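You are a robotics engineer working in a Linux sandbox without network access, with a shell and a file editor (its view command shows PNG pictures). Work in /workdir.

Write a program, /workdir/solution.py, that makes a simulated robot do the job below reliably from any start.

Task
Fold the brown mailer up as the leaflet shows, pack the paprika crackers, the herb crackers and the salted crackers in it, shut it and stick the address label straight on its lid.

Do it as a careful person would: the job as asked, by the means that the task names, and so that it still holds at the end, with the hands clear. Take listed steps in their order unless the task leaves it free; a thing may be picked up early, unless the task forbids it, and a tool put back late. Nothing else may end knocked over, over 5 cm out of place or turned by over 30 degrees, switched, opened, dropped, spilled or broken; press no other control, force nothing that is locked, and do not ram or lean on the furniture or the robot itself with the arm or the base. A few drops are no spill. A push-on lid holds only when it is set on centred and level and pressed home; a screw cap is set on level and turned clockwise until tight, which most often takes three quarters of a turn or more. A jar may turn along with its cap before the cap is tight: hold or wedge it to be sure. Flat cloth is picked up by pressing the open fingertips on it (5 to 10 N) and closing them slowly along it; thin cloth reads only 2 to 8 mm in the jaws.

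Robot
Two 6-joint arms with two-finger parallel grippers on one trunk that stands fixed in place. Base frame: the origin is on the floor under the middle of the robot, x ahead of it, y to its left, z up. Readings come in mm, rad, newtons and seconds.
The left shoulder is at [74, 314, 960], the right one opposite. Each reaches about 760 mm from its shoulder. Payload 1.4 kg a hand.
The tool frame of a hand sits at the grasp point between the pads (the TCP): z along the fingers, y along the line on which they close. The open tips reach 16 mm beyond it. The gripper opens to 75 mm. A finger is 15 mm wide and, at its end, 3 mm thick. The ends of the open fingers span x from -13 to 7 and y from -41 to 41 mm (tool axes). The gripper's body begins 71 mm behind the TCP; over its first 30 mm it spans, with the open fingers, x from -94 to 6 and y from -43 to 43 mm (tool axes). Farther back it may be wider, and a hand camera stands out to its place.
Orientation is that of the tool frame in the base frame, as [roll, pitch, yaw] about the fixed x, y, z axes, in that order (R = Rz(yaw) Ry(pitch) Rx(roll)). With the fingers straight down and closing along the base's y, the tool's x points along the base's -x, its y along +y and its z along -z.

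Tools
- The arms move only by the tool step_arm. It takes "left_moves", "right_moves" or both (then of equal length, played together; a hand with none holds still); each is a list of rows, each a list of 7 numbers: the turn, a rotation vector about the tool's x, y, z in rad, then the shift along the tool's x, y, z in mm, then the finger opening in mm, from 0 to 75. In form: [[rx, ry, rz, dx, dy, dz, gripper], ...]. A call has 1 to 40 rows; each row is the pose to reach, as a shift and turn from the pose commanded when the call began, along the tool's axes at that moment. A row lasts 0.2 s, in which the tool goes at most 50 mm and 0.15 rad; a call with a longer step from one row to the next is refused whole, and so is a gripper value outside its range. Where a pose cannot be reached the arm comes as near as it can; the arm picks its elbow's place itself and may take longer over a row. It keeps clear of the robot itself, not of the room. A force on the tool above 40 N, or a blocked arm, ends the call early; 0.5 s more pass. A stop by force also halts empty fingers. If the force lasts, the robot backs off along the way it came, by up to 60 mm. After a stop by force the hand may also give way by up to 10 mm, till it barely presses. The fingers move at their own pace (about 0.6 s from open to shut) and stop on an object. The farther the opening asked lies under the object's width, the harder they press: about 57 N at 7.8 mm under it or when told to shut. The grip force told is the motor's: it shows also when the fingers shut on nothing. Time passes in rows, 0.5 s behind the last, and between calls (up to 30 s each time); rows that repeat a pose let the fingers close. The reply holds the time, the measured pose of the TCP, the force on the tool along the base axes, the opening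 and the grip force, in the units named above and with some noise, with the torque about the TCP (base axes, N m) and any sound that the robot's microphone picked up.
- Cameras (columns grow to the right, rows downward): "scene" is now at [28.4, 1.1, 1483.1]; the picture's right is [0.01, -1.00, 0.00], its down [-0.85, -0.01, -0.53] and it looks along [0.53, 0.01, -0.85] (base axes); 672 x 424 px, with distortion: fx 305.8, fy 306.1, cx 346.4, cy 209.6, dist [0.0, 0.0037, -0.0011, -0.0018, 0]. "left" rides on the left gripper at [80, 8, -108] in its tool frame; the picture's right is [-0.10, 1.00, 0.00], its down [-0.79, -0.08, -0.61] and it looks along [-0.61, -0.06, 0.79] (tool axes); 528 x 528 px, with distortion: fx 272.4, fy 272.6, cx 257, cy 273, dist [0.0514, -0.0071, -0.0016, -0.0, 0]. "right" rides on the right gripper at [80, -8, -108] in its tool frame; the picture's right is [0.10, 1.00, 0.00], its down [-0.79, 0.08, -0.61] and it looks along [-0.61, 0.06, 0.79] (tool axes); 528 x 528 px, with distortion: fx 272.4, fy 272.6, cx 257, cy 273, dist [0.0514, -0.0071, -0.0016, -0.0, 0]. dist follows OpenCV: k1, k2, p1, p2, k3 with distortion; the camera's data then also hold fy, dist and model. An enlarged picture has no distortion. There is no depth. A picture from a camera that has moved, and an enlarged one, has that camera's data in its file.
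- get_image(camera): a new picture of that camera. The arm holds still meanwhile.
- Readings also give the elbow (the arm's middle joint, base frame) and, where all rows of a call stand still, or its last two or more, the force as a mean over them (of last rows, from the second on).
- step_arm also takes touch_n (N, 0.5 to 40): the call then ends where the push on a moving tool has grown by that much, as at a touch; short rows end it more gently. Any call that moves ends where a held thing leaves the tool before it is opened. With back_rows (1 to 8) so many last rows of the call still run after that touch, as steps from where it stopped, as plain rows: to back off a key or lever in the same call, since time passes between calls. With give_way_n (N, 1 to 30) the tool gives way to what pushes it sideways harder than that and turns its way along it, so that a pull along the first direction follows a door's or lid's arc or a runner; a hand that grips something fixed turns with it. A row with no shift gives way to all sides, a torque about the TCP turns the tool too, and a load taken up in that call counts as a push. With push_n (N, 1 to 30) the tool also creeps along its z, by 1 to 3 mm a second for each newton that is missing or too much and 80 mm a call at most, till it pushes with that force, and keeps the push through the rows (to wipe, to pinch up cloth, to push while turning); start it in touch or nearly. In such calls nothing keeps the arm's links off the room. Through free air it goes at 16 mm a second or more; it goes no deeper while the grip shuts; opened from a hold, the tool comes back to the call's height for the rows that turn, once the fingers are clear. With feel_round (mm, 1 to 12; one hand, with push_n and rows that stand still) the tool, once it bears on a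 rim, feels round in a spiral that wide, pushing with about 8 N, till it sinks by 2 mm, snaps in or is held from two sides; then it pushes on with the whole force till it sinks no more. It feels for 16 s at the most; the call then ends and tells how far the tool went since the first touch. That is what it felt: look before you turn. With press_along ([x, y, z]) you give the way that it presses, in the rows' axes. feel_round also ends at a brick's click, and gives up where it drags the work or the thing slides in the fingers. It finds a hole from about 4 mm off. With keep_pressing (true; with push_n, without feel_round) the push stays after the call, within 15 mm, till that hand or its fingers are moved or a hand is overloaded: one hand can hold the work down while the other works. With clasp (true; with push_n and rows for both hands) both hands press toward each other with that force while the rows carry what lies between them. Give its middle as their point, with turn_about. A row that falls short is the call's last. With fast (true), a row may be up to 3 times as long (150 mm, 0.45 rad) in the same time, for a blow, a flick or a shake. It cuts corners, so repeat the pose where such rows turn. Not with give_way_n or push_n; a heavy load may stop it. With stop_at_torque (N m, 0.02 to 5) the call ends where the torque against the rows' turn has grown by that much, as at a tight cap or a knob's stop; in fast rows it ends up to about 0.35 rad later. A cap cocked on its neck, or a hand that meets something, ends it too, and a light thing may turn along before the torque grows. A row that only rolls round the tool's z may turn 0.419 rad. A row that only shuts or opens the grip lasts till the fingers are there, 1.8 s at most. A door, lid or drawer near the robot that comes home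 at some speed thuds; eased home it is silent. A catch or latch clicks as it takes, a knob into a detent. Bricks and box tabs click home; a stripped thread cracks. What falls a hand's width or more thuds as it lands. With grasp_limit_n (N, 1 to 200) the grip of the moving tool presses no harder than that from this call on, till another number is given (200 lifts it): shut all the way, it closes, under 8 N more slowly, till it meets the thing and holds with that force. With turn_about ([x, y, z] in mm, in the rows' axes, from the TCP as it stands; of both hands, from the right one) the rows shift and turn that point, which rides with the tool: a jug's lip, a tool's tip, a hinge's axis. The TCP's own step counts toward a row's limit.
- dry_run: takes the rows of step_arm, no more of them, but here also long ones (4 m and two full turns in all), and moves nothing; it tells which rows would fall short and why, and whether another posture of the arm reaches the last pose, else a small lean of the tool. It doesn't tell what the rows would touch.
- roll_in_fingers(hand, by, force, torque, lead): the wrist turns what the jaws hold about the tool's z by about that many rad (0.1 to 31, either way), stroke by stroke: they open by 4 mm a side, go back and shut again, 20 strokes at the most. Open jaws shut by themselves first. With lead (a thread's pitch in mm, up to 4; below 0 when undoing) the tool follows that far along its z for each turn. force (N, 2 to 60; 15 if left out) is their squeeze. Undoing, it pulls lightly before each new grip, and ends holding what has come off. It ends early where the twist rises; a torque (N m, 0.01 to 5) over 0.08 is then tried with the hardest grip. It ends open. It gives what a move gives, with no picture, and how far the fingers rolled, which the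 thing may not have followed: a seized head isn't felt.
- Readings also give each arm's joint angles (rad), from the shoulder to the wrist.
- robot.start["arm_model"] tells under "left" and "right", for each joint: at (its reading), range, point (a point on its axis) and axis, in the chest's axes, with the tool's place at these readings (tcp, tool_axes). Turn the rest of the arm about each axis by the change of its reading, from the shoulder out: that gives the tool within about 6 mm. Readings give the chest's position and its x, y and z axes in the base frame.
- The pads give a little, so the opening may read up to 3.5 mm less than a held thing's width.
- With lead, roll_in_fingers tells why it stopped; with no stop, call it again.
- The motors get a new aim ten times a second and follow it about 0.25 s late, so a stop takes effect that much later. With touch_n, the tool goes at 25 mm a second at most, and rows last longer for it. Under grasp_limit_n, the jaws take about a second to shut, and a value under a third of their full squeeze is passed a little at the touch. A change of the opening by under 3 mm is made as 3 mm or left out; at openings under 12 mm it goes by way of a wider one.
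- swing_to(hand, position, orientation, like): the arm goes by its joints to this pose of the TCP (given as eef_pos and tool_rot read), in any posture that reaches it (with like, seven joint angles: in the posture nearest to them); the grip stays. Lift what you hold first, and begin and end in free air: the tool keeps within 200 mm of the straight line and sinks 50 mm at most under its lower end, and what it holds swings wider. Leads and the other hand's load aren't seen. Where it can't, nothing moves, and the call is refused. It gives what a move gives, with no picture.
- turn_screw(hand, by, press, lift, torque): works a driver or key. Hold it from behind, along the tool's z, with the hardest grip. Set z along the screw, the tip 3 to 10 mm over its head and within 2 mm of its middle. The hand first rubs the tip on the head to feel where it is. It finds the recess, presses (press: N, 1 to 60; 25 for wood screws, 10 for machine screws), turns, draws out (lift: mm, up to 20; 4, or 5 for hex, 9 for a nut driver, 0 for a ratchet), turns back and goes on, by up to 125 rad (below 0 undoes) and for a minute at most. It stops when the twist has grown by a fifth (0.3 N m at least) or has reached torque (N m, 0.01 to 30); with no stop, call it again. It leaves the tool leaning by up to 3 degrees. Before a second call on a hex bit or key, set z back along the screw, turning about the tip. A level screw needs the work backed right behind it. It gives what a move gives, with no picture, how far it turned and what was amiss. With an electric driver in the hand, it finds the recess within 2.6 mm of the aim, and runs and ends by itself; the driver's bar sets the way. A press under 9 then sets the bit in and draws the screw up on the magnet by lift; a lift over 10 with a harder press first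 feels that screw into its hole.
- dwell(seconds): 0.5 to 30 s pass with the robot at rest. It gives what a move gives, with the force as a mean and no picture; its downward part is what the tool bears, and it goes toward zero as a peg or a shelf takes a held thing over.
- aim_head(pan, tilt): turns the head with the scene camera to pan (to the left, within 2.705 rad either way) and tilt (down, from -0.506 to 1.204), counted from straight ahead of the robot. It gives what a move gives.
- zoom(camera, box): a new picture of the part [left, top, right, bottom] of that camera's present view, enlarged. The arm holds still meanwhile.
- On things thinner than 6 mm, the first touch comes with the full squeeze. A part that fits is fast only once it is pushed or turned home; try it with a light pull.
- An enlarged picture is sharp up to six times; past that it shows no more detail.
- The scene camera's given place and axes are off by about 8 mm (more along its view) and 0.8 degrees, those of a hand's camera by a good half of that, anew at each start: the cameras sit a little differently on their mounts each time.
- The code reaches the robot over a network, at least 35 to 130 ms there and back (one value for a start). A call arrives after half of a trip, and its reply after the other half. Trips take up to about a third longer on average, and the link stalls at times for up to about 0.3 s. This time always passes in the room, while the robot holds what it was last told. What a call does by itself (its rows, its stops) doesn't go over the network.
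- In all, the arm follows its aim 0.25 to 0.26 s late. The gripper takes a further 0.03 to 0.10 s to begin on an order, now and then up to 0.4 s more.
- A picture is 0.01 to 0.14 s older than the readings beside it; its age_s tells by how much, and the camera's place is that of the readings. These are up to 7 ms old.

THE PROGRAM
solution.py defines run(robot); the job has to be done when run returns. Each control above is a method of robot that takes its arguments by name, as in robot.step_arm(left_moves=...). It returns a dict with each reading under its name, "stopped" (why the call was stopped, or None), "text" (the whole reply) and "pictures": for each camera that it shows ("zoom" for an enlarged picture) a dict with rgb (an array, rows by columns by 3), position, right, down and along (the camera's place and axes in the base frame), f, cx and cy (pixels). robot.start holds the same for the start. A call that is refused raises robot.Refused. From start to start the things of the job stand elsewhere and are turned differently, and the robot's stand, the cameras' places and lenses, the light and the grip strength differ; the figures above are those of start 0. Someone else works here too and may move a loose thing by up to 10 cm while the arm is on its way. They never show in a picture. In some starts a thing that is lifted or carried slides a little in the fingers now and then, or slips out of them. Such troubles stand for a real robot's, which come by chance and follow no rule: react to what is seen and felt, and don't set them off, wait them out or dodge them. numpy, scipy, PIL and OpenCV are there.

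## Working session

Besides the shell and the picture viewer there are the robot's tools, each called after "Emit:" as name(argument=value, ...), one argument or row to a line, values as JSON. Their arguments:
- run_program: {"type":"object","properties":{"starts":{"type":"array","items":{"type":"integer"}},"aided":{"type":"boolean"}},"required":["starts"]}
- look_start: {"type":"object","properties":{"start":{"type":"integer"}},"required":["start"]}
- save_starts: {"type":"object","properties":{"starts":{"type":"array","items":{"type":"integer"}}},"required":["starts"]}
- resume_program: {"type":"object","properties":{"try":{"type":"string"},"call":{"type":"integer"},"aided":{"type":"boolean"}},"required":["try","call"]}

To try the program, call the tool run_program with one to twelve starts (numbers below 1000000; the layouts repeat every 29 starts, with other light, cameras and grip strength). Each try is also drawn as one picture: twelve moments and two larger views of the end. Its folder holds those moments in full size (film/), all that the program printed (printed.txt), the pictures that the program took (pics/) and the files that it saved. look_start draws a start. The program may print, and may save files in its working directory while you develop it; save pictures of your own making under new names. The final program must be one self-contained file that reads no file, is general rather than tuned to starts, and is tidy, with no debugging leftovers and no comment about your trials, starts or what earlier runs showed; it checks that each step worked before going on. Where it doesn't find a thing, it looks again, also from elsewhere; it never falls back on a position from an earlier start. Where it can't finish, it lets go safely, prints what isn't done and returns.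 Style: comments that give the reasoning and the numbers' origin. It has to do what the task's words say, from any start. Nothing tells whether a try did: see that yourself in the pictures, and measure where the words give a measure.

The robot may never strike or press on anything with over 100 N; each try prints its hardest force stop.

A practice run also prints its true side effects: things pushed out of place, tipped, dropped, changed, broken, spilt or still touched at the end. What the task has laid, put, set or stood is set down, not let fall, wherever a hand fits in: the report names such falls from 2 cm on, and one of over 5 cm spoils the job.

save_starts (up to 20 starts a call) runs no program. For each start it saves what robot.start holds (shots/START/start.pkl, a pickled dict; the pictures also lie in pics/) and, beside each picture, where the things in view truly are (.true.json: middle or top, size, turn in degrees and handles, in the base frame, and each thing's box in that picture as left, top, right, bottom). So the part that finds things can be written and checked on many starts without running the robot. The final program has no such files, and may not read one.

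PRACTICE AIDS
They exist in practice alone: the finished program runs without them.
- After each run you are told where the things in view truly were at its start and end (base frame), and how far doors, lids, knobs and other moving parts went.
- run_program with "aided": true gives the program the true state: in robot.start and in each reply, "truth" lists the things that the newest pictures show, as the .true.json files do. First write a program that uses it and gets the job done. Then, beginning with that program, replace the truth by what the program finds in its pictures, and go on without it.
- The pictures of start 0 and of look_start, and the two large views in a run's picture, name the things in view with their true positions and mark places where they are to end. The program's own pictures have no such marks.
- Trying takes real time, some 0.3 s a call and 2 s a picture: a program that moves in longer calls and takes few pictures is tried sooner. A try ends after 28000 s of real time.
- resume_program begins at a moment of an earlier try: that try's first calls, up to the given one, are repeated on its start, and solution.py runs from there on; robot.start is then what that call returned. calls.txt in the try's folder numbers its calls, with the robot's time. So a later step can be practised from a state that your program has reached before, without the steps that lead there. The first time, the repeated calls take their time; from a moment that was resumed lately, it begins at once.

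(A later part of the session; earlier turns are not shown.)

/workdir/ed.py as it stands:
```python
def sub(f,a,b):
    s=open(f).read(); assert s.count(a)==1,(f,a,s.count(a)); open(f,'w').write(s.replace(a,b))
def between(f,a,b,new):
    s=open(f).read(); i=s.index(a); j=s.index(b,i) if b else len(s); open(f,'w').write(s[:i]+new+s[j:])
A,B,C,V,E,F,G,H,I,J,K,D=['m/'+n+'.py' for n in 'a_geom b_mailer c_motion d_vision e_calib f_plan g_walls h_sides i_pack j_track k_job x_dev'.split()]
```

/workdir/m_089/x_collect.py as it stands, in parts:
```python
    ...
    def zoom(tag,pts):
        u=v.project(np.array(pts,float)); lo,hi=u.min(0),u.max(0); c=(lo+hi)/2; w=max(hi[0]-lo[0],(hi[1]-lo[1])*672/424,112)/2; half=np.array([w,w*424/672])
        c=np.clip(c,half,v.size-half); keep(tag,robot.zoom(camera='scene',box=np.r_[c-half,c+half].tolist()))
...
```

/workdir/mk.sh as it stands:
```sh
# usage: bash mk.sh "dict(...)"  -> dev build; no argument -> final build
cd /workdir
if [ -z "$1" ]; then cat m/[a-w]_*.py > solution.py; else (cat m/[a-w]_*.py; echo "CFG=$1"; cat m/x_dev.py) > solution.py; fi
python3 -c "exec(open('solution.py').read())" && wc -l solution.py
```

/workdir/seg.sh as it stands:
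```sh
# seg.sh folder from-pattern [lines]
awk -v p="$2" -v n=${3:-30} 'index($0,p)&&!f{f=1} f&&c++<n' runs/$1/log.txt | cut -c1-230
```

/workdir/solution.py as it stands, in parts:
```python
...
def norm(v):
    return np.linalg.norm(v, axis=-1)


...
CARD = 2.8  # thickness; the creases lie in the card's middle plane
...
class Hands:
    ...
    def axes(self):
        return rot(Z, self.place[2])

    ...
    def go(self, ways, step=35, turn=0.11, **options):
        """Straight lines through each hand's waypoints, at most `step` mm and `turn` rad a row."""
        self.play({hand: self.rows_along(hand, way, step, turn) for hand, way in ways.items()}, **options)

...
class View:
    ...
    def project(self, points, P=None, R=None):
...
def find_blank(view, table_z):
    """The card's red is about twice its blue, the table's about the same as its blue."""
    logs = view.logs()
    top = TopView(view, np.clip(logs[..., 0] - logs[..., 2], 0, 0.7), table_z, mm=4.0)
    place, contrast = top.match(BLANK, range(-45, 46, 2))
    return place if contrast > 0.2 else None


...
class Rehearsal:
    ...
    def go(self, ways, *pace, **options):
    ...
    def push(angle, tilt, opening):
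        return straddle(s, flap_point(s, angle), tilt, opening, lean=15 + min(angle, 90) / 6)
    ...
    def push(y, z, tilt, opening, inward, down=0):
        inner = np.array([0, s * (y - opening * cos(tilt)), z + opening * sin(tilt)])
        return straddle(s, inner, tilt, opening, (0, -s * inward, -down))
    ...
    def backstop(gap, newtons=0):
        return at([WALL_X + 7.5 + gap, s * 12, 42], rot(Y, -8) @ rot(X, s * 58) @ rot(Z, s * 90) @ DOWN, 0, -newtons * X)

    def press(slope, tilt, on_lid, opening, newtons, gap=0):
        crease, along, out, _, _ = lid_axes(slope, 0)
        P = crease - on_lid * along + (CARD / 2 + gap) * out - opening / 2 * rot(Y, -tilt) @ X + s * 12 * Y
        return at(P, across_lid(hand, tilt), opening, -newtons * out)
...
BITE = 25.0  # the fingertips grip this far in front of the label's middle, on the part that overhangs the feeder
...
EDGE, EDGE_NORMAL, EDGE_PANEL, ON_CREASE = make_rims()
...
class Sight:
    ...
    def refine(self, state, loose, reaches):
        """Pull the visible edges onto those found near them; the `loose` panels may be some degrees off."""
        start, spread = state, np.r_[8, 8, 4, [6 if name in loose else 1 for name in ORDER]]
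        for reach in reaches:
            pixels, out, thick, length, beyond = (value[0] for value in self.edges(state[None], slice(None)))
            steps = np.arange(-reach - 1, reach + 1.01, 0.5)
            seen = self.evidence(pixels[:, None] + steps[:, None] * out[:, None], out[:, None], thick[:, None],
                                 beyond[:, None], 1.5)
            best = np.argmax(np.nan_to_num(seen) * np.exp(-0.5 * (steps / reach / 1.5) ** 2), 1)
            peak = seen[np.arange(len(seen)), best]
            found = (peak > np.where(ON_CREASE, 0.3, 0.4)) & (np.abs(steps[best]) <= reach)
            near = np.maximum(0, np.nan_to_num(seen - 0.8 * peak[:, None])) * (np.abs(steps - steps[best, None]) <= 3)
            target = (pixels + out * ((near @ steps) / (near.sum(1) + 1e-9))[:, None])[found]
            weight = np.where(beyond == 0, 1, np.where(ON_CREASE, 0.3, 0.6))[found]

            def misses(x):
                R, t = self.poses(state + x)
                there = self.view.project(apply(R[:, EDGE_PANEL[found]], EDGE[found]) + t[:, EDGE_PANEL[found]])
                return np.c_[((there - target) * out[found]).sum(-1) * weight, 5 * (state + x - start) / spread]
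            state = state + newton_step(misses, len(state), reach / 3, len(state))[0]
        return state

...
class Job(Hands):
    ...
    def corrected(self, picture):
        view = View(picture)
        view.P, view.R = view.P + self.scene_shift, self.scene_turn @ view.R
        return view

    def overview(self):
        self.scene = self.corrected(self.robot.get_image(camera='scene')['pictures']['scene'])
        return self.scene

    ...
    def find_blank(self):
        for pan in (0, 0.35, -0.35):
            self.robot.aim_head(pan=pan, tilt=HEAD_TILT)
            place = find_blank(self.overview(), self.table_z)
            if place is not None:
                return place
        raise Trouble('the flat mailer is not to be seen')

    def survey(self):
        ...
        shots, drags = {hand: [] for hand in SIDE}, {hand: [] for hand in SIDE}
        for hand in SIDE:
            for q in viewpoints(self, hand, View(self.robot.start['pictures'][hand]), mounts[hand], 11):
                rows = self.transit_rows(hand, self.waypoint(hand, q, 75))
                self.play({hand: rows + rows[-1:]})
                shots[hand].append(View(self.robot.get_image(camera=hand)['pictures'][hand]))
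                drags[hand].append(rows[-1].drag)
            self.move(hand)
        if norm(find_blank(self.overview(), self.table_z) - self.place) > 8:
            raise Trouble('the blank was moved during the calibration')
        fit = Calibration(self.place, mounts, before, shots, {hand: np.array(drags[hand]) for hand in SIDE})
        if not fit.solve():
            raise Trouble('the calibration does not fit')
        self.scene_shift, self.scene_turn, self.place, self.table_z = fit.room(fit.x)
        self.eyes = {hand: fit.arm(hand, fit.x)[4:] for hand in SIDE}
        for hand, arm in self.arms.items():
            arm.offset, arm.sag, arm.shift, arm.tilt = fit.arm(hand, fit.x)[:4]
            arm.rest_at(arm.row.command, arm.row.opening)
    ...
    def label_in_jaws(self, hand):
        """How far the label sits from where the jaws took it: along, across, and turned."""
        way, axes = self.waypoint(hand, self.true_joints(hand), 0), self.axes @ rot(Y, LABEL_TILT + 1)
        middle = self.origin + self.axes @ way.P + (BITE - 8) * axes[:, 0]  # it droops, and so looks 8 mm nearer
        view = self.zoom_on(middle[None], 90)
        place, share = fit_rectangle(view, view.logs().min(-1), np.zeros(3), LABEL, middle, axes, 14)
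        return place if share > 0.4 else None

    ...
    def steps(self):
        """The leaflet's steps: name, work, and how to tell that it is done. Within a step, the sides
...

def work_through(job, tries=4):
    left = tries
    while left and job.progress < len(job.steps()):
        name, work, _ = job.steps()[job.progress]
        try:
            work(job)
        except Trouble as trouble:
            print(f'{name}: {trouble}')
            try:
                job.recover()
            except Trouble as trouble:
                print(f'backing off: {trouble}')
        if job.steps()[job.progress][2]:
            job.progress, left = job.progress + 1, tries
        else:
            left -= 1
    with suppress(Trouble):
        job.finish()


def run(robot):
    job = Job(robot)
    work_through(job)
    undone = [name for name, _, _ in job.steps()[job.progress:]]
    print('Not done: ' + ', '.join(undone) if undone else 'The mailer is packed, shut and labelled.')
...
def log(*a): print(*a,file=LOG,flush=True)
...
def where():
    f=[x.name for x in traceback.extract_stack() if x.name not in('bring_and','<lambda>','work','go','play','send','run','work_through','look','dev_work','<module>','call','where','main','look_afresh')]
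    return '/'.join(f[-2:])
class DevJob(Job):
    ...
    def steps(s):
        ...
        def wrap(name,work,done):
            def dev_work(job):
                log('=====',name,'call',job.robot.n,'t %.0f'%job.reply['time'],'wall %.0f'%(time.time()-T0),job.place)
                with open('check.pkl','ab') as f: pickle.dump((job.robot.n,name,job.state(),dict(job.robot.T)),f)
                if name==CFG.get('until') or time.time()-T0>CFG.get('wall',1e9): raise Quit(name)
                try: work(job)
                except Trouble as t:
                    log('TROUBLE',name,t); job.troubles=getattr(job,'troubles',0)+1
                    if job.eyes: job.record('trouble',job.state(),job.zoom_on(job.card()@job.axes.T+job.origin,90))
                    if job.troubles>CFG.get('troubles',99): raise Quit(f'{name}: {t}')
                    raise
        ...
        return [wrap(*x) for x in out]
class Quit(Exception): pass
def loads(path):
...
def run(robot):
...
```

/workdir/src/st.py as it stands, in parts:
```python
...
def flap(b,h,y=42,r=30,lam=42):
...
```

Emit:
run_program(
  starts=[15,17,19,26],
  aided=true,
)

```text
start 15: the program ran to its end; ended at 25 s after 16 calls; force stops 0; side effects: address is still touched; picture: runs/091_start15/film.png
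truly, at the start (base frame, mm): brown mailer middle [400.0, -20.0, 741.0], turned -90.0 degrees; paprika crackers middle [327.0, 419.0, 753.0], turned -178.0 degrees; brown mailer inside top [404.0, -20.0, 743.0], turned -90.0 degrees; herb crackers middle [326.0, 344.0, 753.0], turned 175.0 degrees; salted crackers middle [325.0, 269.0, 753.0], turned -179.0 degrees; address label middle [392.0, -350.0, 815.0], turned -90.0 degrees; brown mailer front wall middle [315.0, -20.0, 741.0], turned to 0.0 degrees (shut 90.0, open 0.0); brown mailer left inner wall middle [400.0, 172.0, 741.0], turned to 0.0 degrees (shut 90.0, open 0.0); brown mailer right front ear middle [316.0, -140.0, 741.0], turned to -0.0 degrees (shut 90.0, open 0.0); brown mailer left wall top middle [400.0, 140.0, 741.0], turned to 0.0 degrees (shut 90.0, open 0.0); brown mailer left front ear middle [316.0, 100.0, 741.0], turned to -0.0 degrees (shut 90.0, open 0.0); order tray middle [326.0, 344.0, 746.0], turned 179.0 degrees; brown mailer left outer wall middle [400.0, 108.0, 741.0], turned to -0.0 degrees (shut 90.0, open 0.0); brown mailer right outer wall middle [400.0, -147.0, 741.0], turned to -0.0 degrees (shut 90.0, open 0.0); brown mailer right wall top middle [400.0, -180.0, 741.0], turned to 0.0 degrees (shut 90.0, open 0.0); brown mailer left back ear middle [484.0, 100.0, 741.0], turned to 0.0 degrees (shut 90.0, open 0.0)
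truly, at the end (base frame, mm): brown mailer middle [400.0, -20.0, 741.0], turned -90.0 degrees; paprika crackers middle [327.0, 419.0, 753.0], turned -178.0 degrees; brown mailer inside top [404.0, -20.0, 743.0], turned -90.0 degrees; herb crackers middle [326.0, 344.0, 753.0], turned 175.0 degrees; salted crackers middle [325.0, 269.0, 753.0], turned -179.0 degrees; address label middle [428.0, -27.0, 833.0], turned -84.0 degrees; brown mailer front wall middle [315.0, -20.0, 741.0], turned to 0.0 degrees (shut 90.0, open 0.0); brown mailer back wall middle [486.0, -20.0, 741.0], turned to -0.0 degrees (shut 90.0, open 0.0); brown mailer right outer wall middle [400.0, -147.0, 741.0], turned to -0.0 degrees (shut 90.0, open 0.0); brown mailer right front ear middle [316.0, -140.0, 741.0], turned to -0.0 degrees (shut 90.0, open 0.0); brown mailer right back ear middle [484.0, -140.0, 741.0], turned to 0.0 degrees (shut 90.0, open 0.0); brown mailer left outer wall middle [400.0, 108.0, 741.0], turned to -0.0 degrees (shut 90.0, open 0.0); brown mailer right wall top middle [400.0, -180.0, 741.0], turned to 0.0 degrees (shut 90.0, open 0.0); brown mailer left front ear middle [316.0, 100.0, 741.0], turned to -0.0 degrees (shut 90.0, open 0.0); brown mailer left back ear middle [484.0, 100.0, 741.0], turned to 0.0 degrees (shut 90.0, open 0.0); brown mailer lid middle [569.0, -20.0, 741.0], turned to -0.0 degrees (shut 90.0, open 0.0)
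truly, parts that move: brown mailer front wall turns from 90 (shut) to 0 (open) degrees: 0 at the start, 0 to 0 on the way, 0 at the end; brown mailer left inner wall turns from 90 (shut) to 0 (open) degrees: 0 at the start, 0 to 0 on the way, 0 at the end; brown mailer right front ear turns from 90 (shut) to 0 (open) degrees: -0 at the start, -0 to -0 on the way, -0 at the end; brown mailer left wall top turns from 90 (shut) to 0 (open) degrees: 0 at the start, 0 to 0 on the way, 0 at the end; brown mailer left front ear turns from 90 (shut) to 0 (open) degrees: -0 at the start, -0 to -0 on the way, -0 at the end; brown mailer left outer wall turns from 90 (shut) to 0 (open) degrees: -0 at the start, -0 to -0 on the way, -0 at the end; brown mailer right outer wall turns from 90 (shut) to 0 (open) degrees: -0 at the start, -0 to -0 on the way, -0 at the end; brown mailer right wall top turns from 90 (shut) to 0 (open) degrees: 0 at the start, 0 to 0 on the way, 0 at the end
quit at peel t 25 wall 63

start 17: the program ran to its end; ended at 22 s after 16 calls; force stops 0; side effects: address is still touched; picture: runs/091_start17/film.png
truly, at the start (base frame, mm): brown mailer middle [400.0, 44.0, 741.0], turned -77.0 degrees; paprika crackers middle [390.0, 370.0, 753.0], turned -87.0 degrees; brown mailer inside top [404.0, 45.0, 743.0], turned -77.0 degrees; herb crackers middle [465.0, 370.0, 753.0], turned -94.0 degrees; salted crackers middle [540.0, 370.0, 753.0], turned -88.0 degrees; address label middle [408.0, -315.0, 815.0], turned -92.0 degrees; label feeder middle [451.0, -317.0, 777.0], turned -92.0 degrees; brown mailer right inner wall middle [442.0, -143.0, 741.0], turned to 0.0 degrees (shut 90.0, open 0.0); brown mailer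 right front ear middle [344.0, -91.0, 741.0], turned to -0.0 degrees (shut 90.0, open 0.0); order tray middle [465.0, 370.0, 746.0], turned -90.0 degrees; brown mailer right wall top middle [435.0, -112.0, 741.0], turned to 0.0 degrees (shut 90.0, open 0.0); spice jar middle [276.0, -519.0, 1340.0], turned -167.0 degrees; spice jar middle [370.0, -523.0, 1340.0], turned 168.0 degrees; brown mailer right outer wall middle [428.0, -80.0, 741.0], turned to -0.0 degrees (shut 90.0, open 0.0); brown mailer left inner wall middle [357.0, 231.0, 741.0], turned to 0.0 degrees (shut 90.0, open 0.0)
truly, at the end (base frame, mm): brown mailer middle [400.0, 44.0, 741.0], turned -77.0 degrees; paprika crackers middle [390.0, 370.0, 753.0], turned -87.0 degrees; brown mailer inside top [404.0, 45.0, 743.0], turned -77.0 degrees; herb crackers middle [465.0, 370.0, 753.0], turned -94.0 degrees; salted crackers middle [540.0, 370.0, 753.0], turned -88.0 degrees; address label middle [422.0, -36.0, 831.0], turned -85.0 degrees; brown mailer right outer wall middle [428.0, -80.0, 741.0], turned to -0.0 degrees (shut 90.0, open 0.0); brown mailer right front ear middle [344.0, -91.0, 741.0], turned to -0.0 degrees (shut 90.0, open 0.0); brown mailer right wall top middle [435.0, -112.0, 741.0], turned to 0.0 degrees (shut 90.0, open 0.0); brown mailer front wall middle [317.0, 25.0, 741.0], turned to 0.0 degrees (shut 90.0, open 0.0); brown mailer right back ear middle [508.0, -54.0, 741.0], turned to 0.0 degrees (shut 90.0, open 0.0); brown mailer right inner wall middle [442.0, -143.0, 741.0], turned to 0.0 degrees (shut 90.0, open 0.0); brown mailer back wall middle [483.0, 63.0, 741.0], turned to -0.0 degrees (shut 90.0, open 0.0); brown mailer right lid wing middle [590.0, -23.0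, 741.0], turned to 0.0 degrees (shut 90.0, open 0.0); brown mailer left outer wall middle [371.0, 169.0, 741.0], turned to -0.0 degrees (shut 90.0, open 0.0); brown mailer left front ear middle [291.0, 142.0, 741.0], turned to -0.0 degrees (shut 90.0, open 0.0)
truly, parts that move: brown mailer right inner wall turns from 90 (shut) to 0 (open) degrees: 0 at the start, 0 to 0 on the way, 0 at the end; brown mailer right front ear turns from 90 (shut) to 0 (open) degrees: -0 at the start, -0 to -0 on the way, -0 at the end; brown mailer right wall top turns from 90 (shut) to 0 (open) degrees: 0 at the start, 0 to 0 on the way, 0 at the end; brown mailer right outer wall turns from 90 (shut) to 0 (open) degrees: -0 at the start, -0 to -0 on the way, -0 at the end; brown mailer left inner wall turns from 90 (shut) to 0 (open) degrees: 0 at the start, 0 to 0 on the way, 0 at the end; brown mailer left wall top turns from 90 (shut) to 0 (open) degrees: 0 at the start, 0 to 0 on the way, 0 at the end; brown mailer left back ear turns from 90 (shut) to 0 (open) degrees: 0 at the start, 0 to 0 on the way, 0 at the end; brown mailer left outer wall turns from 90 (shut) to 0 (open) degrees: -0 at the start, -0 to -0 on the way, -0 at the end
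quit at peel t 22 wall 57

start 19: the program ran to its end; ended at 25 s after 16 calls; force stops 0; side effects: address is still touched; picture: runs/091_start19/film.png
truly, at the start (base frame, mm): brown mailer middle [387.0, -47.0, 741.0], turned -78.0 degrees; paprika crackers middle [621.0, 208.0, 753.0], turned 72.0 degrees; brown mailer inside top [390.0, -46.0, 743.0], turned -78.0 degrees; herb crackers middle [551.0, 235.0, 753.0], turned 65.0 degrees; salted crackers middle [481.0, 262.0, 753.0], turned 71.0 degrees; address label middle [412.0, -481.0, 815.0], turned -75.0 degrees; brown mailer left inner wall middle [346.0, 140.0, 741.0], turned to 0.0 degrees (shut 90.0, open 0.0); brown mailer left wall top middle [353.0, 109.0, 741.0], turned to 0.0 degrees (shut 90.0, open 0.0); brown mailer left outer wall middle [360.0, 78.0, 741.0], turned to -0.0 degrees (shut 90.0, open 0.0); brown mailer left back ear middle [444.0, 88.0, 741.0], turned to 0.0 degrees (shut 90.0, open 0.0); brown mailer left front ear middle [279.0, 52.0, 741.0], turned to -0.0 degrees (shut 90.0, open 0.0); label feeder middle [454.0, -470.0, 777.0], turned -75.0 degrees; order tray middle [551.0, 235.0, 746.0], turned 69.0 degrees; brown mailer left lid wing middle [530.0, 95.0, 741.0], turned to 0.0 degrees (shut 90.0, open 0.0); brown mailer back wall middle [470.0, -29.0, 741.0], turned to -0.0 degrees (shut 90.0, open 0.0); brown mailer front wall middle [303.0, -65.0, 741.0], turned to -0.0 degrees (shut 90.0, open 0.0)
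truly, at the end (base frame, mm): brown mailer middle [387.0, -47.0, 741.0], turned -78.0 degrees; paprika crackers middle [621.0, 208.0, 753.0], turned 72.0 degrees; brown mailer inside top [390.0, -46.0, 743.0], turned -78.0 degrees; herb crackers middle [551.0, 235.0, 753.0], turned 65.0 degrees; salted crackers middle [481.0, 262.0, 753.0], turned 71.0 degrees; address label middle [429.0, -36.0, 833.0], turned -84.0 degrees; brown mailer back wall middle [470.0, -29.0, 741.0], turned to -0.0 degrees (shut 90.0, open 0.0); brown mailer front wall middle [303.0, -65.0, 741.0], turned to -0.0 degrees (shut 90.0, open 0.0); brown mailer left outer wall middle [360.0, 78.0, 741.0], turned to -0.0 degrees (shut 90.0, open 0.0); brown mailer right outer wall middle [413.0, -172.0, 741.0], turned to -0.0 degrees (shut 90.0, open 0.0); brown mailer left back ear middle [444.0, 88.0, 741.0], turned to 0.0 degrees (shut 90.0, open 0.0); brown mailer right back ear middle [494.0, -146.0, 741.0], turned to 0.0 degrees (shut 90.0, open 0.0); brown mailer left front ear middle [279.0, 52.0, 741.0], turned to -0.0 degrees (shut 90.0, open 0.0); brown mailer right front ear middle [329.0, -182.0, 741.0], turned to -0.0 degrees (shut 90.0, open 0.0); brown mailer lid middle [552.0, -11.0, 741.0], turned to -0.0 degrees (shut 90.0, open 0.0); brown mailer left wall top middle [353.0, 109.0, 741.0], turned to 0.0 degrees (shut 90.0, open 0.0)
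truly, parts that move: brown mailer left inner wall turns from 90 (shut) to 0 (open) degrees: 0 at the start, 0 to 0 on the way, 0 at the end; brown mailer left wall top turns from 90 (shut) to 0 (open) degrees: 0 at the start, 0 to 0 on the way, 0 at the end; brown mailer left outer wall turns from 90 (shut) to 0 (open) degrees: -0 at the start, -0 to -0 on the way, -0 at the end; brown mailer left back ear turns from 90 (shut) to 0 (open) degrees: 0 at the start, 0 to 0 on the way, 0 at the end; brown mailer left front ear turns from 90 (shut) to 0 (open) degrees: -0 at the start, -0 to -0 on the way, -0 at the end; brown mailer left lid wing turns from 90 (shut) to 0 (open) degrees: 0 at the start, 0 to 0 on the way, 0 at the end; brown mailer back wall turns from 90 (shut) to 0 (open) degrees: -0 at the start, -0 to -0 on the way, -0 at the end; brown mailer front wall turns from 90 (shut) to 0 (open) degrees: -0 at the start, -0 to -0 on the way, -0 at the end
quit at peel t 25 wall 64

start 26: the program ran to its end; ended at 22 s after 16 calls; force stops 0; side effects: address is still touched; picture: runs/091_start26/film.png
truly, at the start (base frame, mm): brown mailer middle [424.0, 61.0, 741.0], turned -83.0 degrees; paprika crackers middle [524.0, 407.0, 753.0], turned 104.0 degrees; brown mailer inside top [428.0, 62.0, 743.0], turned -83.0 degrees; herb crackers middle [451.0, 392.0, 753.0], turned 97.0 degrees; salted crackers middle [377.0, 377.0, 753.0], turned 103.0 degrees; address label middle [404.0, -306.0, 815.0], turned -102.0 degrees; label feeder middle [446.0, -315.0, 777.0], turned -102.0 degrees; brown mailer right inner wall middle [449.0, -129.0, 741.0], turned to 0.0 degrees (shut 90.0, open 0.0); order tray middle [451.0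, 392.0, 746.0], turned 101.0 degrees; brown mailer right wall top middle [444.0, -97.0, 741.0], turned to 0.0 degrees (shut 90.0, open 0.0); brown mailer right front ear middle [356.0, -68.0, 741.0], turned to -0.0 degrees (shut 90.0, open 0.0); brown mailer right outer wall middle [440.0, -65.0, 741.0], turned to -0.0 degrees (shut 90.0, open 0.0); brown mailer left inner wall middle [399.0, 252.0, 741.0], turned to 0.0 degrees (shut 90.0, open 0.0); brown mailer left wall top middle [403.0, 220.0, 741.0], turned to 0.0 degrees (shut 90.0, open 0.0); brown mailer left front ear middle [325.0, 169.0, 741.0], turned to -0.0 degrees (shut 90.0, open 0.0)
truly, at the end (base frame, mm): brown mailer middle [424.0, 61.0, 741.0], turned -83.0 degrees; paprika crackers middle [524.0, 407.0, 753.0], turned 104.0 degrees; brown mailer inside top [428.0, 62.0, 743.0], turned -83.0 degrees; herb crackers middle [451.0, 392.0, 753.0], turned 97.0 degrees; salted crackers middle [377.0, 377.0, 753.0], turned 103.0 degrees; address label middle [434.0, -30.0, 833.0], turned -84.0 degrees; brown mailer right outer wall middle [440.0, -65.0, 741.0], turned to -0.0 degrees (shut 90.0, open 0.0); brown mailer right front ear middle [356.0, -68.0, 741.0], turned to -0.0 degrees (shut 90.0, open 0.0); brown mailer right wall top middle [444.0, -97.0, 741.0], turned to 0.0 degrees (shut 90.0, open 0.0); brown mailer front wall middle [339.0, 50.0, 741.0], turned to 0.0 degrees (shut 90.0, open 0.0); brown mailer right inner wall middle [449.0, -129.0, 741.0], turned to 0.0 degrees (shut 90.0, open 0.0); brown mailer right back ear middle [523.0, -46.0, 741.0], turned to 0.0 degrees (shut 90.0, open 0.0); brown mailer back wall middle [509.0, 73.0, 741.0], turned to -0.0 degrees (shut 90.0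, open 0.0); brown mailer right lid wing middle [607.0, -24.0, 741.0], turned to 0.0 degrees (shut 90.0, open 0.0); brown mailer left front ear middle [325.0, 169.0, 741.0], turned to -0.0 degrees (shut 90.0, open 0.0); brown mailer left outer wall middle [407.0, 188.0, 741.0], turned to -0.0 degrees (shut 90.0, open 0.0)
truly, parts that move: brown mailer right inner wall turns from 90 (shut) to 0 (open) degrees: 0 at the start, 0 to 0 on the way, 0 at the end; brown mailer right wall top turns from 90 (shut) to 0 (open) degrees: 0 at the start, 0 to 0 on the way, 0 at the end; brown mailer right front ear turns from 90 (shut) to 0 (open) degrees: -0 at the start, -0 to -0 on the way, -0 at the end; brown mailer right outer wall turns from 90 (shut) to 0 (open) degrees: -0 at the start, -0 to -0 on the way, -0 at the end; brown mailer left inner wall turns from 90 (shut) to 0 (open) degrees: 0 at the start, 0 to 0 on the way, 0 at the end; brown mailer left wall top turns from 90 (shut) to 0 (open) degrees: 0 at the start, 0 to 0 on the way, 0 at the end; brown mailer left front ear turns from 90 (shut) to 0 (open) degrees: -0 at the start, -0 to -0 on the way, -0 at the end; brown mailer left outer wall turns from 90 (shut) to 0 (open) degrees: -0 at the start, -0 to -0 on the way, -0 at the end
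quit at peel t 22 wall 55
```

```bash
cd /workdir; for k in 15 17 19 26; do bash seg.sh 091_start$k "===== peel" 20 | cut -c1-170; done
```

```text
===== peel call 4 t 2 wall 12 [399.1 -20.8   0.2]
7 11s peel_label/move x14 R(-130,-346,96) e(0,2,-1) F(-1,0,1) w44.0 off(-27,-8,-6) tilt 0  
8 AHEAD True [-3.2 -1.4  0.1] 0.79
9 13s test/peel_label x5 R(-92,-335,75) e(-1,0,0) F(-1,0,1) w44.0   
10 16s test/peel_label x8 R(-88,-335,81) e(-1,-1,0) F(-1,-1,0) w0.4 addre(-6,-330,83|-90,4)  
11 17s test/peel_label x3 R(-88,-335,81) e(-1,-1,0) F(-1,0,-1) w0.4   
12 19s test/peel_label x7 R(-97,-335,107) e(0,0,0) F(0,0,0) w0.4 addre(-18,-327,96|-90,32)  
13 21s test/peel_label x4 R(-97,-335,165) e(-1,-1,1) F(0,0,-1) w0.4 addre(-19,-328,153|-90,34)  
HOLD 3
14 23s test/move x9 R(-18,-20,136) e(-2,1,-4) F(0,-1,1) w0.4 addre(26,-8,118|-84,36)  
15 25s _run_code/test x4 R(-15,-20,109) e(-1,0,-3) F(-1,1,1) w0.4 addre(28,-7,93|-84,36)  
16 INJAWS [-3.3  1.9  1.1]
TRUE [  1.2 -17.2  92.5] -90.0 36
===== peel call 4 t 2 wall 10 [404.   47.9  13.6]
7 10s peel_label/move x13 R(-94,-270,94) e(-3,-1,-2) F(0,0,0) w44.1 off(-15,60,8) tilt 0  
8 AHEAD True [-2.6  1.2 -0. ] 0.50
9 12s test/peel_label x5 R(-63,-297,75) e(0,0,0) F(0,0,1) w44.1   
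10 14s test/peel_label x8 R(-60,-297,81) e(1,0,0) F(-1,0,0) w0.4 addre(-71,-353,83|74,2)  
11 15s test/peel_label x3 R(-60,-297,81) e(1,0,0) F(-2,1,0) w0.4   
12 17s test/peel_label x7 R(-68,-297,107) e(-1,-1,0) F(0,0,-1) w0.4 addre(-84,-352,96|75,31)  
13 19s test/peel_label x4 R(-68,-297,165) e(1,1,0) F(0,0,-1) w0.4 addre(-83,-349,151|74,34)  
HOLD 2
14 21s test/move x7 R(-18,-20,136) e(-1,1,0) F(-1,-3,1) w0.4 addre(1,-78,121|82,36)  
15 22s _run_code/test x4 R(-15,-20,109) e(-1,-3,-4) F(-2,-2,0) w0.4 addre(4,-83,91|82,35)  
16 INJAWS [-3.9  1.9  0.4]
TRUE [ -5.7 -25.5  91.8] -91.0 36
===== peel call 4 t 2 wall 11 [386.9 -42.6  12.6]
7 11s peel_label/move x14 R(-116,-489,96) e(-1,1,-3) F(0,2,2) w43.9 off(-41,-28,7) tilt 0  
8 AHEAD True [-4.1 -2.2 -0.2] 0.79
9 13s test/peel_label x5 R(-82,-468,75) e(-1,2,-2) F(0,1,0) w43.9   
10 15s test/peel_label x8 R(-79,-467,81) e(-1,0,-1) F(-2,0,0) w0.2 addre(-63,-430,82|-87,1)  
11 17s test/peel_label x3 R(-79,-467,81) e(-1,0,-1) F(-1,0,0) w0.2   
12 19s test/peel_label x7 R(-87,-468,107) e(-3,1,-3) F(0,-2,-1) w0.2 addre(-75,-426,93|-86,29)  
13 20s test/peel_label x4 R(-87,-468,165) e(0,1,-1) F(0,-1,-1) w0.2 addre(-75,-428,150|-87,35)  
HOLD 3
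14 23s test/move x12 R(-18,-20,136) e(-1,1,1) F(1,0,0) w0.2 addre(39,3,122|84,35)  
15 25s _run_code/test x4 R(-15,-20,109) e(-1,-1,-3) F(-1,0,1) w0.2 addre(43,2,92|84,36)  
16 INJAWS [-5.8  0.4  1. ]
TRUE [  1.3 -26.3  92.9] -90.0 35
===== peel call 4 t 2 wall 11 [419.3  59.9   7. ]
7 10s peel_label/move x13 R(-114,-263,97) e(-3,0,-6) F(0,1,1) w43.9 off(2,70,1) tilt 0  
8 AHEAD True [-2.3 -0.1  0.2] 0.79
9 12s test/peel_label x5 R(-82,-286,75) e(-1,0,-1) F(-1,-1,1) w43.9   
10 14s test/peel_label x8 R(-78,-287,81) e(2,1,0) F(-2,1,0) w0.4 addre(-62,-363,82|71,2)  
11 15s test/peel_label x3 R(-78,-287,81) e(2,1,0) F(-2,1,0) w0.4   
12 17s test/peel_label x7 R(-87,-286,107) e(-1,1,1) F(0,1,0) w0.4 addre(-76,-362,95|71,32)  
13 19s test/peel_label x4 R(-87,-286,165) e(0,0,1) F(1,0,0) w0.4 addre(-76,-362,152|71,34)  
HOLD 1
14 21s test/move x7 R(-18,-20,136) e(0,1,3) F(0,-1,0) w0.4 addre(-2,-91,124|89,36)  
15 22s _run_code/test x4 R(-15,-20,109) e(0,0,-2) F(0,0,1) w0.4 addre(-1,-91,92|89,36)  
16 INJAWS [-3.5 -1.3  1. ]
TRUE [  6.9 -20.8  92. ] -90.0 36
```

```bash
cd /workdir; sed -n 1,30p m/a_geom.py; cat m/g_walls.py
```

```text
"""Fold the brown mailer, pack the three cracker boxes, shut it and label it.

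The arms are soft and their readings are a few degrees off, so the program first
calibrates both arms and all cameras against the flat blank, whose shape it knows.
From then on it follows the mailer by fitting a folding model to enlarged scene
pictures, and gives every move in the mailer's own frame. Creased card springs back
by about half of its furthest fold, so most creases are bent well past their goal.

Units are mm, newtons and degrees; joint angles are in rad.
"""
import re
from collections import namedtuple
from contextlib import suppress
from functools import partial
from itertools import product

import cv2
import numpy as np
from scipy.optimize import least_squares
from scipy.sparse.csgraph import dijkstra
from scipy.spatial.transform import Rotation


class Trouble(Exception):
    """A step did not work out; the hands let go and it may be tried again."""


# ------------------------------------------------------------------ geometry

X, Y, Z = np.eye(3)
# ------------------------------------------------------------------ grips

OVERHANG_AT = 45.0  # the table's edge lies this far in front of the base's middle when the blank is see-sawed
FRONT_HELD = 85.0  # short of upright, so that the front ears swing clear of the base


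def wall_axes(end, angle):
    """Crease point, direction up the wall and inward normal of the front (-1) or the back (1) wall."""
    return (np.array([end * WALL_X, 0, CARD / 2]), np.array([end * cos(angle), 0, sin(angle)]),
            np.array([-end * sin(angle), 0, cos(angle)]))


def wall_grip(hand, end, angle, y=45, lean=30, height=30):
    """Over a wall's top edge, the hand leaning to its own side."""
    s = SIDE[hand]
    crease, up, inward = wall_axes(end, angle)
    return at(crease + s * y * Y + height * up, frame(-cos(lean) * up - s * sin(lean) * Y, s * inward), 0)


def lid_grip(hand, panel, angles, up, y, slant, off=0):
    """On the lid or one of its flaps, `up` from the lid's crease; the fingers slant from that direction to the side."""
    s = SIDE[hand]
    R, t = folded({'back': 90, **angles})[panel]
    return at(R @ [LID_X + up, s * y, off] + t, frame(R @ [-cos(slant), -s * sin(slant), 0], -s * R[:, 2]), 0)


def approach(job, hand, way):
    """Come near the mailer. Unless a hand holds it, someone may have moved it meanwhile."""
    job.move(hand, way)
    if not any(job.holds.values()) and not job.stays_put():
        job.move(hand)
        job.look()
        job.move(hand, way)


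def take(job, hand, way, panel, opening=36, back=50, limits=()):
    """Come along the fingers' line with open jaws and grip a panel."""
    approach(job, hand, drawn_back(way, back, opening))
    job.go({hand: [opened(way, opening)] + [way] * 3}, 15)
    job.expect_grip(hand, *limits)
    job.holds[hand] = panel


def let_go(job, hand, opening=30, back=50):
    way = job.aim(hand)
    job.go({hand: [way] + [opened(way, opening)] * 2 + [drawn_back(way, back, opening)]}, 20)
    job.holds[hand] = None


def bear(job, hand, newtons=10):
    """The mailer weighs 0.6 N; it only stays put while a hand bears down on it."""
    job.go({hand: pressing(None, newtons)})


def bring(job, work):
    """Carry the mailer, by the hand that holds it, to where some work goes best."""
    place = best_place(job, work)[0]
    if np.abs(place - job.place).max() > 1:
        job.carry(next(hand for hand in SIDE if job.holds[hand]), place)


def bring_and(job, work):
    bring(job, work)
    work(job)


def take_front(job, hand):
    job.look('front')
    front = job.angles['front']
    tilt = np.clip(front, 82, 95)  # a hand in line with a wall that leans out would come too near the trunk
    take(job, hand, shifted(wall_grip(hand, -1, tilt), 45 * (cos(tilt) - cos(front)) * X), 'front', 44)
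    job.angles['front'] = 89 if job.rolled else FRONT_HELD  # a rolled side has fixed it
    job.go({hand: [wall_grip(hand, -1, job.angles['front'])]}, 10)


def hold_front(job, hand):
    """Have this hand hold the front wall, taking over from the other one if need be."""
    def take_over(job):
        let_go(job, other(hand))
        job.move(other(hand))
        take_front(job, hand)
    if 'front' not in job.holds.values():
        job.release()
        lack = {h: best_place(job, lambda job: take_front(job, h), job.place[None])[1] for h in SIDE}
        take_front(job, hand if lack[hand] < lack[other(hand)] + 100 else other(hand))
    if not job.holds[hand]:
        bring_and(job, take_over)


# ------------------------------------------------------------------ front and back walls

def wing_grip(hand, back, droop, slant=75):
    """On a lid wing with the back wall at an angle; `droop` keeps the hand's body above the card's plane."""
    return lid_grip(hand, hand + ' wing', {'back': back, hand + ' wing': droop}, 56, 100, slant)


def push_out(job, hand):
    """No finger gets under flat card, so both hands push the blank by its side flaps till it overhangs the table."""
    def behind(x, z, force=(0, 0, 0)):
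        return {h: [at([x, s * 188, z], rot(Y, -12) @ DOWN, 0, force)] for h, s in SIDE.items()}
    x = max(job.edge_x + OVERHANG_AT, 292)  # any nearer, and the trunk is in the way
    if job.place[0] < x + 8:
        return
    places = grid(x, job.place[1] + np.array([-0.2, 0, 0.2]) * (job.place[0] - x), np.arange(-12, 13, 4))
    place = best_place(job, lambda job: grip_blank(job, hand), places)[0]
    for h, ways in behind(70, 50).items():
        job.move(h, ways[0])
    if not job.stays_put():
        raise Trouble('the blank has been moved')
    job.go(behind(70, 12))
    job.go(behind(70, 1, -2 * Z), 3)
    job.go(behind(60, 1, (-1.5, 0, -2)), 4)
    job.place = place
    job.go(behind(60, 1, (-1.5, 0, -2)), 12)
    job.go(behind(68, 15))
    job.go(behind(75, 60))


def grip_blank(job, hand):
    """One hand see-saws the overhang, which lifts the lid's end; the other grips a wing there."""
    helper, s = other(hand), SIDE[hand]
    point, axis = job.edge_line
    finger = at([-98, -s * 30, CARD], rot(Y, 22) @ rot(X, s * 15) @ rot(Z, s * 90) @ DOWN, 0)

    def seesaw(by):
        return at(turned(finger, rot(axis, -by), point).P, force=-1.2 * Z)
    grip = turned(wing_grip(hand, 0, 28), rot(axis, -22), point)
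    job.move(hand, drawn_back(grip, 60, 60))
    job.move(helper, shifted(finger, 40 * Z))
    job.go({helper: [shifted(finger, 8 * Z)]}, 15)
    job.go({helper: [finger, seesaw(11), seesaw(21)]}, 5)
    job.go({hand: [opened(grip, 60)] + [grip] * 3}, 20)
    job.expect_grip(hand)
    job.holds[hand] = hand + ' wing'
    job.go({helper: [at(seesaw(15).P + 15 * Z), shifted(finger, 60 * Z)]}, 20)


def dangling(way, pitch):
    """With the blank's front edge on the table and its far end lifted."""
    return turned(way, rot(Y, -pitch), -114 * X)


def lid_fork(hand, back, droop, force=1.4, opening=24, up=66, y=70):
    """Open jaws round the lid's edge: they push it without fighting the crease's own path."""
    crease, along, inward = wall_axes(1, back)
    P = crease + (LID_X - WALL_X + up) * along + SIDE[hand] * y * Y + (opening - CARD) / 2 * inward
    slant = 75 - 0.3 * max(0, back - 90)  # past upright, the wrist needs the fingers to point more downward
    return at(P, wing_grip(hand, back, droop, slant).R, opening, force * inward)


def crease_back(job, hand):
    """The helper presses the base down while the wing is raised, and the back wall's crease gives way."""
    helper, s = other(hand), SIDE[hand]
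    finger = at([0, -s * 25, 3], rot(Y, -18) @ rot(X, s * 25) @ rot(Z, s * 90) @ DOWN, 0)
    job.go({hand: [dangling(wing_grip(hand, 0, 28), 15)]})
    job.move(helper, shifted(finger, 80 * Z))
    job.go({helper: [shifted(finger, 38 * Z)]}, 15)
    job.go({helper: [at(dangling(finger, pitch).P, force=-f * Z)
                     for pitch, f in ((12, 1), (8, 3), (4, 4), (0, 5), (0, 9), (0, 13))],
            hand: [loaded(dangling(wing_grip(hand, back, 28), pitch), f * wall_axes(1, back)[2], -0.08 * f * Y)
                   for pitch, back, f in ((15, 0, 0), (10, 10, 1), (5, 21, 1), (0, 33, 1))]}, 10)
    job.angles.update({'back': 24, 'lid': 8, hand + ' wing': 28})
    job.look()
    grip = job.aim(hand)
    job.go({hand: [loaded(turned(grip, rot(Y, 33 - back), wall_axes(1, 0)[0]), f * wall_axes(1, back)[2], -0.08 * f * Y)
                   for back, f in ((50, 1.5), (70, 1.5), (92, 1.5), (65, 0.5), (44, 0))]})
    # Only where the wall stays up by itself may the jaws open, or the lid would drop out of them.
    job.go({hand: [lid_fork(hand, 40, 22, 0, y=88), lid_fork(hand, 40, 18, 0)]}, 12)
    job.holds[hand] = None
    job.angles.update({'back': 44, 'lid': 2, hand + ' wing': 12})
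    job.go({helper: [job.aim(helper), shifted(finger, 20 * Z)]})


def overfold_back(job, hand):
    """The lid sweeps over the base, so the helper holds the side flap down instead."""
    helper, s = other(hand), SIDE[hand]
    flap = at([-12, -s * 197, 3], rot(X, s * 24) @ rot(Z, s * 78) @ DOWN, 64)
    job.move(helper, shifted(flap, 25 * Z))
    job.go({helper: [shifted(flap, 8 * Z)]})
    job.go({helper: pressing(flap.P, 15)}, 4)
    job.go({hand: [lid_fork(hand, *way, up=76) for way in ((65, 15, 0.7), (90, 5), (115, -3), (141, -8))]})
    job.go({hand: [lid_fork(hand, 115, -3, 0.7), lid_fork(hand, 90, 8, 0.3), lid_fork(hand, 61, 20, 0, 36, y=105)]})
    job.go({helper: [flap, shifted(flap, 50 * Z)], hand: [drawn_back(job.aim(hand), 55)]}, 20)
    job.angles.update({'back': 61, 'lid': 0})


def place_for_back(job, hand):
    return best_place(job, lambda job: (crease_back(job, hand), overfold_back(job, hand)))


def choose_lead(job):
    """The hand that raises the back wall: the far one has more room at the lid, unless something cramps its helper."""
    return min(SIDE, key=lambda hand: place_for_back(job, hand)[1] + 3 * SIDE[hand] * job.place[1])


def raise_back(job, hand):
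    job.release()
    job.park()
    job.look_afresh()
    if job.angles['back'] < 15:
        push_out(job, hand)
        job.look()
        if job.place[0] > max(job.edge_x + OVERHANG_AT, 292) + 15:
            raise Trouble('the blank does not overhang the table')
        grip_blank(job, hand)
        lifted = shifted(dangling(wing_grip(hand, 0, 28), 13), 28 * Z)  # or the table's edge catches in the blank's slits
        job.go({hand: [lifted]})
        job.carry(hand, place_for_back(job, hand)[0], lifted)
        job.expect_at(hand, 18)
        crease_back(job, hand)
    else:
        fork = lid_fork(hand, job.angles['back'], 22, 0, 44)
        fork = shifted(fork, -20 * wall_axes(1, job.angles['back'])[2])
        job.move(hand, drawn_back(fork, 90))
        job.go({hand: [fork]}, 20)
    overfold_back(job, hand)
    job.look('back')


def front_grip(hand, front, pitch=0):
    return turned(wall_grip(hand, -1, front, 60, 38), rot(Y, pitch), WALL_X * X)


def lift_front(job, hand):
    """Pushing the creased back wall down by its wing tips the base up, and the other hand can grip the front wall."""
    helper, back = other(hand), job.angles['back']
    job.go({hand: [loaded(wing_grip(hand, *way), -Z) for way in ((back - 15, 25), (back - 41, 28))]})
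    job.angles.update({'base': 35, 'back': back - 6, hand + ' wing': 28})
    job.look('base')
    # The hand stands at 20 degrees to the flat wall, as its wrist cannot turn further.
    take(job, helper, shifted(front_grip(helper, 20, job.angles['base']), -12 * wall_axes(-1, 56)[2]), 'front', 56, 60)
    let_go(job, hand, 24, 70)
    job.move(hand)
    job.go({helper: [loaded(front_grip(helper, *way), moment=0.2 * Y) for way in ((30, 30), (45, 20), (62, 10), (80, 0))]},
           20)
    job.angles.update({'base': 0, 'front': 80, 'back': back - 6, hand + ' wing': 12})


def overfold_front(job, hand):
    """Card takes its set over some seconds; folded this far, the wall stays at over 70 degrees."""
    ways = [loaded(front_grip(hand, front), -2.5 * Z, 0.2 * Y) for front in np.linspace(90, 130, 5)]
    job.go({hand: ways + ways[-1:] * 14})
    job.go({hand: [front_grip(hand, 105), wall_grip(hand, -1, FRONT_HELD, 60, 38)]})
    job.angles['front'] = FRONT_HELD


def raise_front(job, hand):
    if job.angles['front'] < 25:
        job.release()
        take(job, hand, wing_grip(hand, job.angles['back'], 20), hand + ' wing', back=60)
        bring_and(job, lambda job: lift_front(job, hand))
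    else:
        hold_front(job, other(hand))
    bring_and(job, lambda job: overfold_front(job, other(hand)))
    job.look('back')
```

```bash
cd /workdir; cat > e2.py <<'E'
from ed import *
sub(K,"(BITE - 8) * axes[:, 0]  # it droops, and so looks 8 mm nearer","(BITE - 12) * axes[:, 0]  # it droops, and so looks 12 mm nearer")
sub(K,"""        if norm(find_blank(self.overview(), self.table_z) - self.place) > 8:
""","""        after = find_blank(self.overview(), self.table_z)
        if after is None or norm(after - self.place) > 8:
""")
between(K,"def work_through(","def run(",'''def attempt(name, work, *args):
    """Whatever goes wrong, the program has to go on, if only to let go safely."""
    try:
        work(*args)
    except Exception as trouble:
        print(f'{name}: {trouble}')
        return False
    return True


def work_through(job, tries=4):
    left = tries
    while left and job.progress < len(job.steps()):
        name, work, _ = job.steps()[job.progress]
        if not attempt(name, work, job):
            attempt('back off', job.recover)
        if job.steps()[job.progress][2]:
            job.progress, left = job.progress + 1, tries
        else:
            left -= 1
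    attempt('clear the hands', job.finish)


''')
sub(D,"class Quit(Exception): pass","class Quit(BaseException): pass")
sub(D,"""                except Trouble as t:
                    log('TROUBLE',name,t);""","""                except Exception as t:
                    if not isinstance(t,Trouble): log(traceback.format_exc())
                    log('TROUBLE',name,t);""")
E
python3 e2.py; bash mk.sh; awk 'length>125' solution.py | wc -l; awk '{if(length>m)m=length}END{print m}' solution.py
python3 - <<'E'
import ast,re,collections
s=open('/workdir/solution.py').read(); t=ast.parse(s)
names=set()
for n in ast.walk(t):
    if isinstance(n,(ast.FunctionDef,ast.ClassDef)): names.add(n.name)
for n in t.body:
    if isinstance(n,ast.Assign):
        for x in n.targets:
            for y in ast.walk(x):
                if isinstance(y,ast.Name): names.add(y.id)
used=collections.Counter()
for n in ast.walk(t):
    if isinstance(n,ast.Name) and isinstance(n.ctx,ast.Load): used[n.id]+=1
    if isinstance(n,ast.Attribute) and isinstance(n.ctx,ast.Load): used[n.attr]+=1
print('unused',[n for n in names if not used[n] and not n.startswith('__')])
attrs={n.attr for n in ast.walk(t) if isinstance(n,ast.Attribute) and isinstance(n.ctx,ast.Store)}
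print('attrs',[a for a in attrs if not used[a]])
for f in ast.walk(t):
    if isinstance(f,ast.FunctionDef):
        L={n.id for n in ast.walk(f) if isinstance(n,ast.Name) and isinstance(n.ctx,ast.Load)}
        S={n.id for n in ast.walk(f) if isinstance(n,ast.Name) and isinstance(n.ctx,ast.Store)}|{a.arg for a in f.args.args}
        u=S-L-{'_','self'}
        if u: print(f.name,u)
E
awk 'length>125{print FILENAME":"FNR": "$0}' m/[a-w]_*.py | cut -c1-175
```

```text
2644 solution.py
7
132
unused ['run']
attrs []
width {'hand'}
label_in_jaws {'hand'}
refine {'length'}
m/i_pack.py:168:     """For a lid that slopes up toward the robot: its far crease, the lid's and the tuck flap's direction and outer normal."""
m/i_pack.py:204:             (tuck, 24, 38, 1, 0), (tuck + 8, 24, 38, 1.5, 2), (55, 24, 38, 1.5, 3), (65, 24, 38, 1.5, 3.5), (75, 24, 38, 1.5, 3.5),
m/i_pack.py:281:     job.go({hand: [push(19, 108, 30, 25, 0, 2.5), press(19, 25, 28, 55, 3), press(10, 22, 25, 75, 4), press(0, 22, 22, 75, 6),
m/j_track.py:87:         thick = CARD / 2 * np.where(ON_CREASE[chosen], scale, np.abs(((view.project(P + Re[..., 2]) - pixels) * out).sum(-1)))
m/k_job.py:33:         half = size * np.clip((np.ptp(pixels, axis=0) / size).max(), 1 / 6, 1) / 2  # beyond six times there is no more detail
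m/k_job.py:35:         return self.corrected(self.robot.zoom(camera='scene', box=np.r_[middle - half, middle + half].tolist())['pictures']['zoom'])
m/k_job.py:246:         """Take the load off, open jaws that may have something between them, and leave along the fingers' line or else upward."""
```

```bash
cd /workdir; cat > e3.py <<'E'
from ed import *
sub(I,'''"""For a lid that slopes up toward the robot: its far crease, the lid's and the tuck flap's direction and outer normal."""''','''"""For a lid that slopes up toward the robot: its far crease, and direction and outer normal of lid and tuck flap."""''')
sub(I,'''            (tuck, 24, 38, 1, 0), (tuck + 8, 24, 38, 1.5, 2), (55, 24, 38, 1.5, 3), (65, 24, 38, 1.5, 3.5), (75, 24, 38, 1.5, 3.5),
            (85, 26, 38, 1.5, 3), (95, 28, 37, 2, 2.5), (105, 30, 35, 2, 2), (120, 34, 34, 3, 2)):''','''            (tuck, 24, 38, 1, 0), (tuck + 8, 24, 38, 1.5, 2), (55, 24, 38, 1.5, 3), (65, 24, 38, 1.5, 3.5),
            (75, 24, 38, 1.5, 3.5), (85, 26, 38, 1.5, 3), (95, 28, 37, 2, 2.5), (105, 30, 35, 2, 2), (120, 34, 34, 3, 2)):''')
sub(I,'''    job.go({hand: [push(19, 108, 30, 25, 0, 2.5), press(19, 25, 28, 55, 3), press(10, 22, 25, 75, 4), press(0, 22, 22, 75, 6),
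                   press(0, 22, 22, 75, 9)], helper: [backstop(0)] * 2 + [backstop(15)]}, 6)''','''    job.go({hand: [push(19, 108, 30, 25, 0, 2.5), press(19, 25, 28, 55, 3), press(10, 22, 25, 75, 4),
                   press(0, 22, 22, 75, 6), press(0, 22, 22, 75, 9)], helper: [backstop(0)] * 2 + [backstop(15)]}, 6)''')
sub(J,'''        thick = CARD / 2 * np.where(ON_CREASE[chosen], scale, np.abs(((view.project(P + Re[..., 2]) - pixels) * out).sum(-1)))''','''        cut = np.abs(((view.project(P + Re[..., 2]) - pixels) * out).sum(-1))
        thick = CARD / 2 * np.where(ON_CREASE[chosen], scale, cut)''')
sub(J,"            pixels, out, thick, length, beyond = (value[0] for","            pixels, out, thick, _, beyond = (value[0] for")
sub(K,'''1 / 6, 1) / 2  # beyond six times there is no more detail''','''1 / 6, 1) / 2  # sharp up to six times''')
sub(K,'''        return self.corrected(self.robot.zoom(camera='scene', box=np.r_[middle - half, middle + half].tolist())['pictures']['zoom'])''','''        box = np.r_[middle - half, middle + half].tolist()
        return self.corrected(self.robot.zoom(camera='scene', box=box)['pictures']['zoom'])''')
sub(K,'''"""Take the load off, open jaws that may have something between them, and leave along the fingers' line or else upward."""''','''"""Unload the hand, open jaws that may hold something, and leave along the fingers' line or else upward."""''')
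E
python3 e3.py; bash mk.sh; grep -n -i -E "#.*(start|trial|earlier|layout|practi|tried|runs)" solution.py | cut -c1-160; grep -n -E "open\(|pickle|print\(" solution.py | cut -c1-140; timeout 300 python3 -u fake.py 9 2>&1 | tail -8; rm -rf m_092; cp -r m m_092; cp solution.py sol_092.py
```

```text
2646 solution.py
120:# Link sizes and joint ranges are those of robot.start["arm_model"]. The joints are
2114:    print(f'The label lies {abs(place[2] - job.place[2]):.1f} degrees from straight.')
2624:        print(f'{name}: {trouble}')
2646:    print('Not done: ' + ', '.join(undone) if undone else 'The mailer is packed, shut and labelled.')
  fold left ears i  42s+ 3 ->(420,-30,0)
  raise side wall   20s+ 2 ->(430,-30,20)
  raise side wall   31s+ 1 ->(430,60,20)
  roll side wall 1  57s+ 4 ->(430,20,-10)
  fold lid's flaps  92s+ 4 ->(410,10,0)
The label lies 0.0 degrees from straight.
  stick label on  55s+ 2 feeder@peel_label=-8
  total 559 s + cpu 35
```

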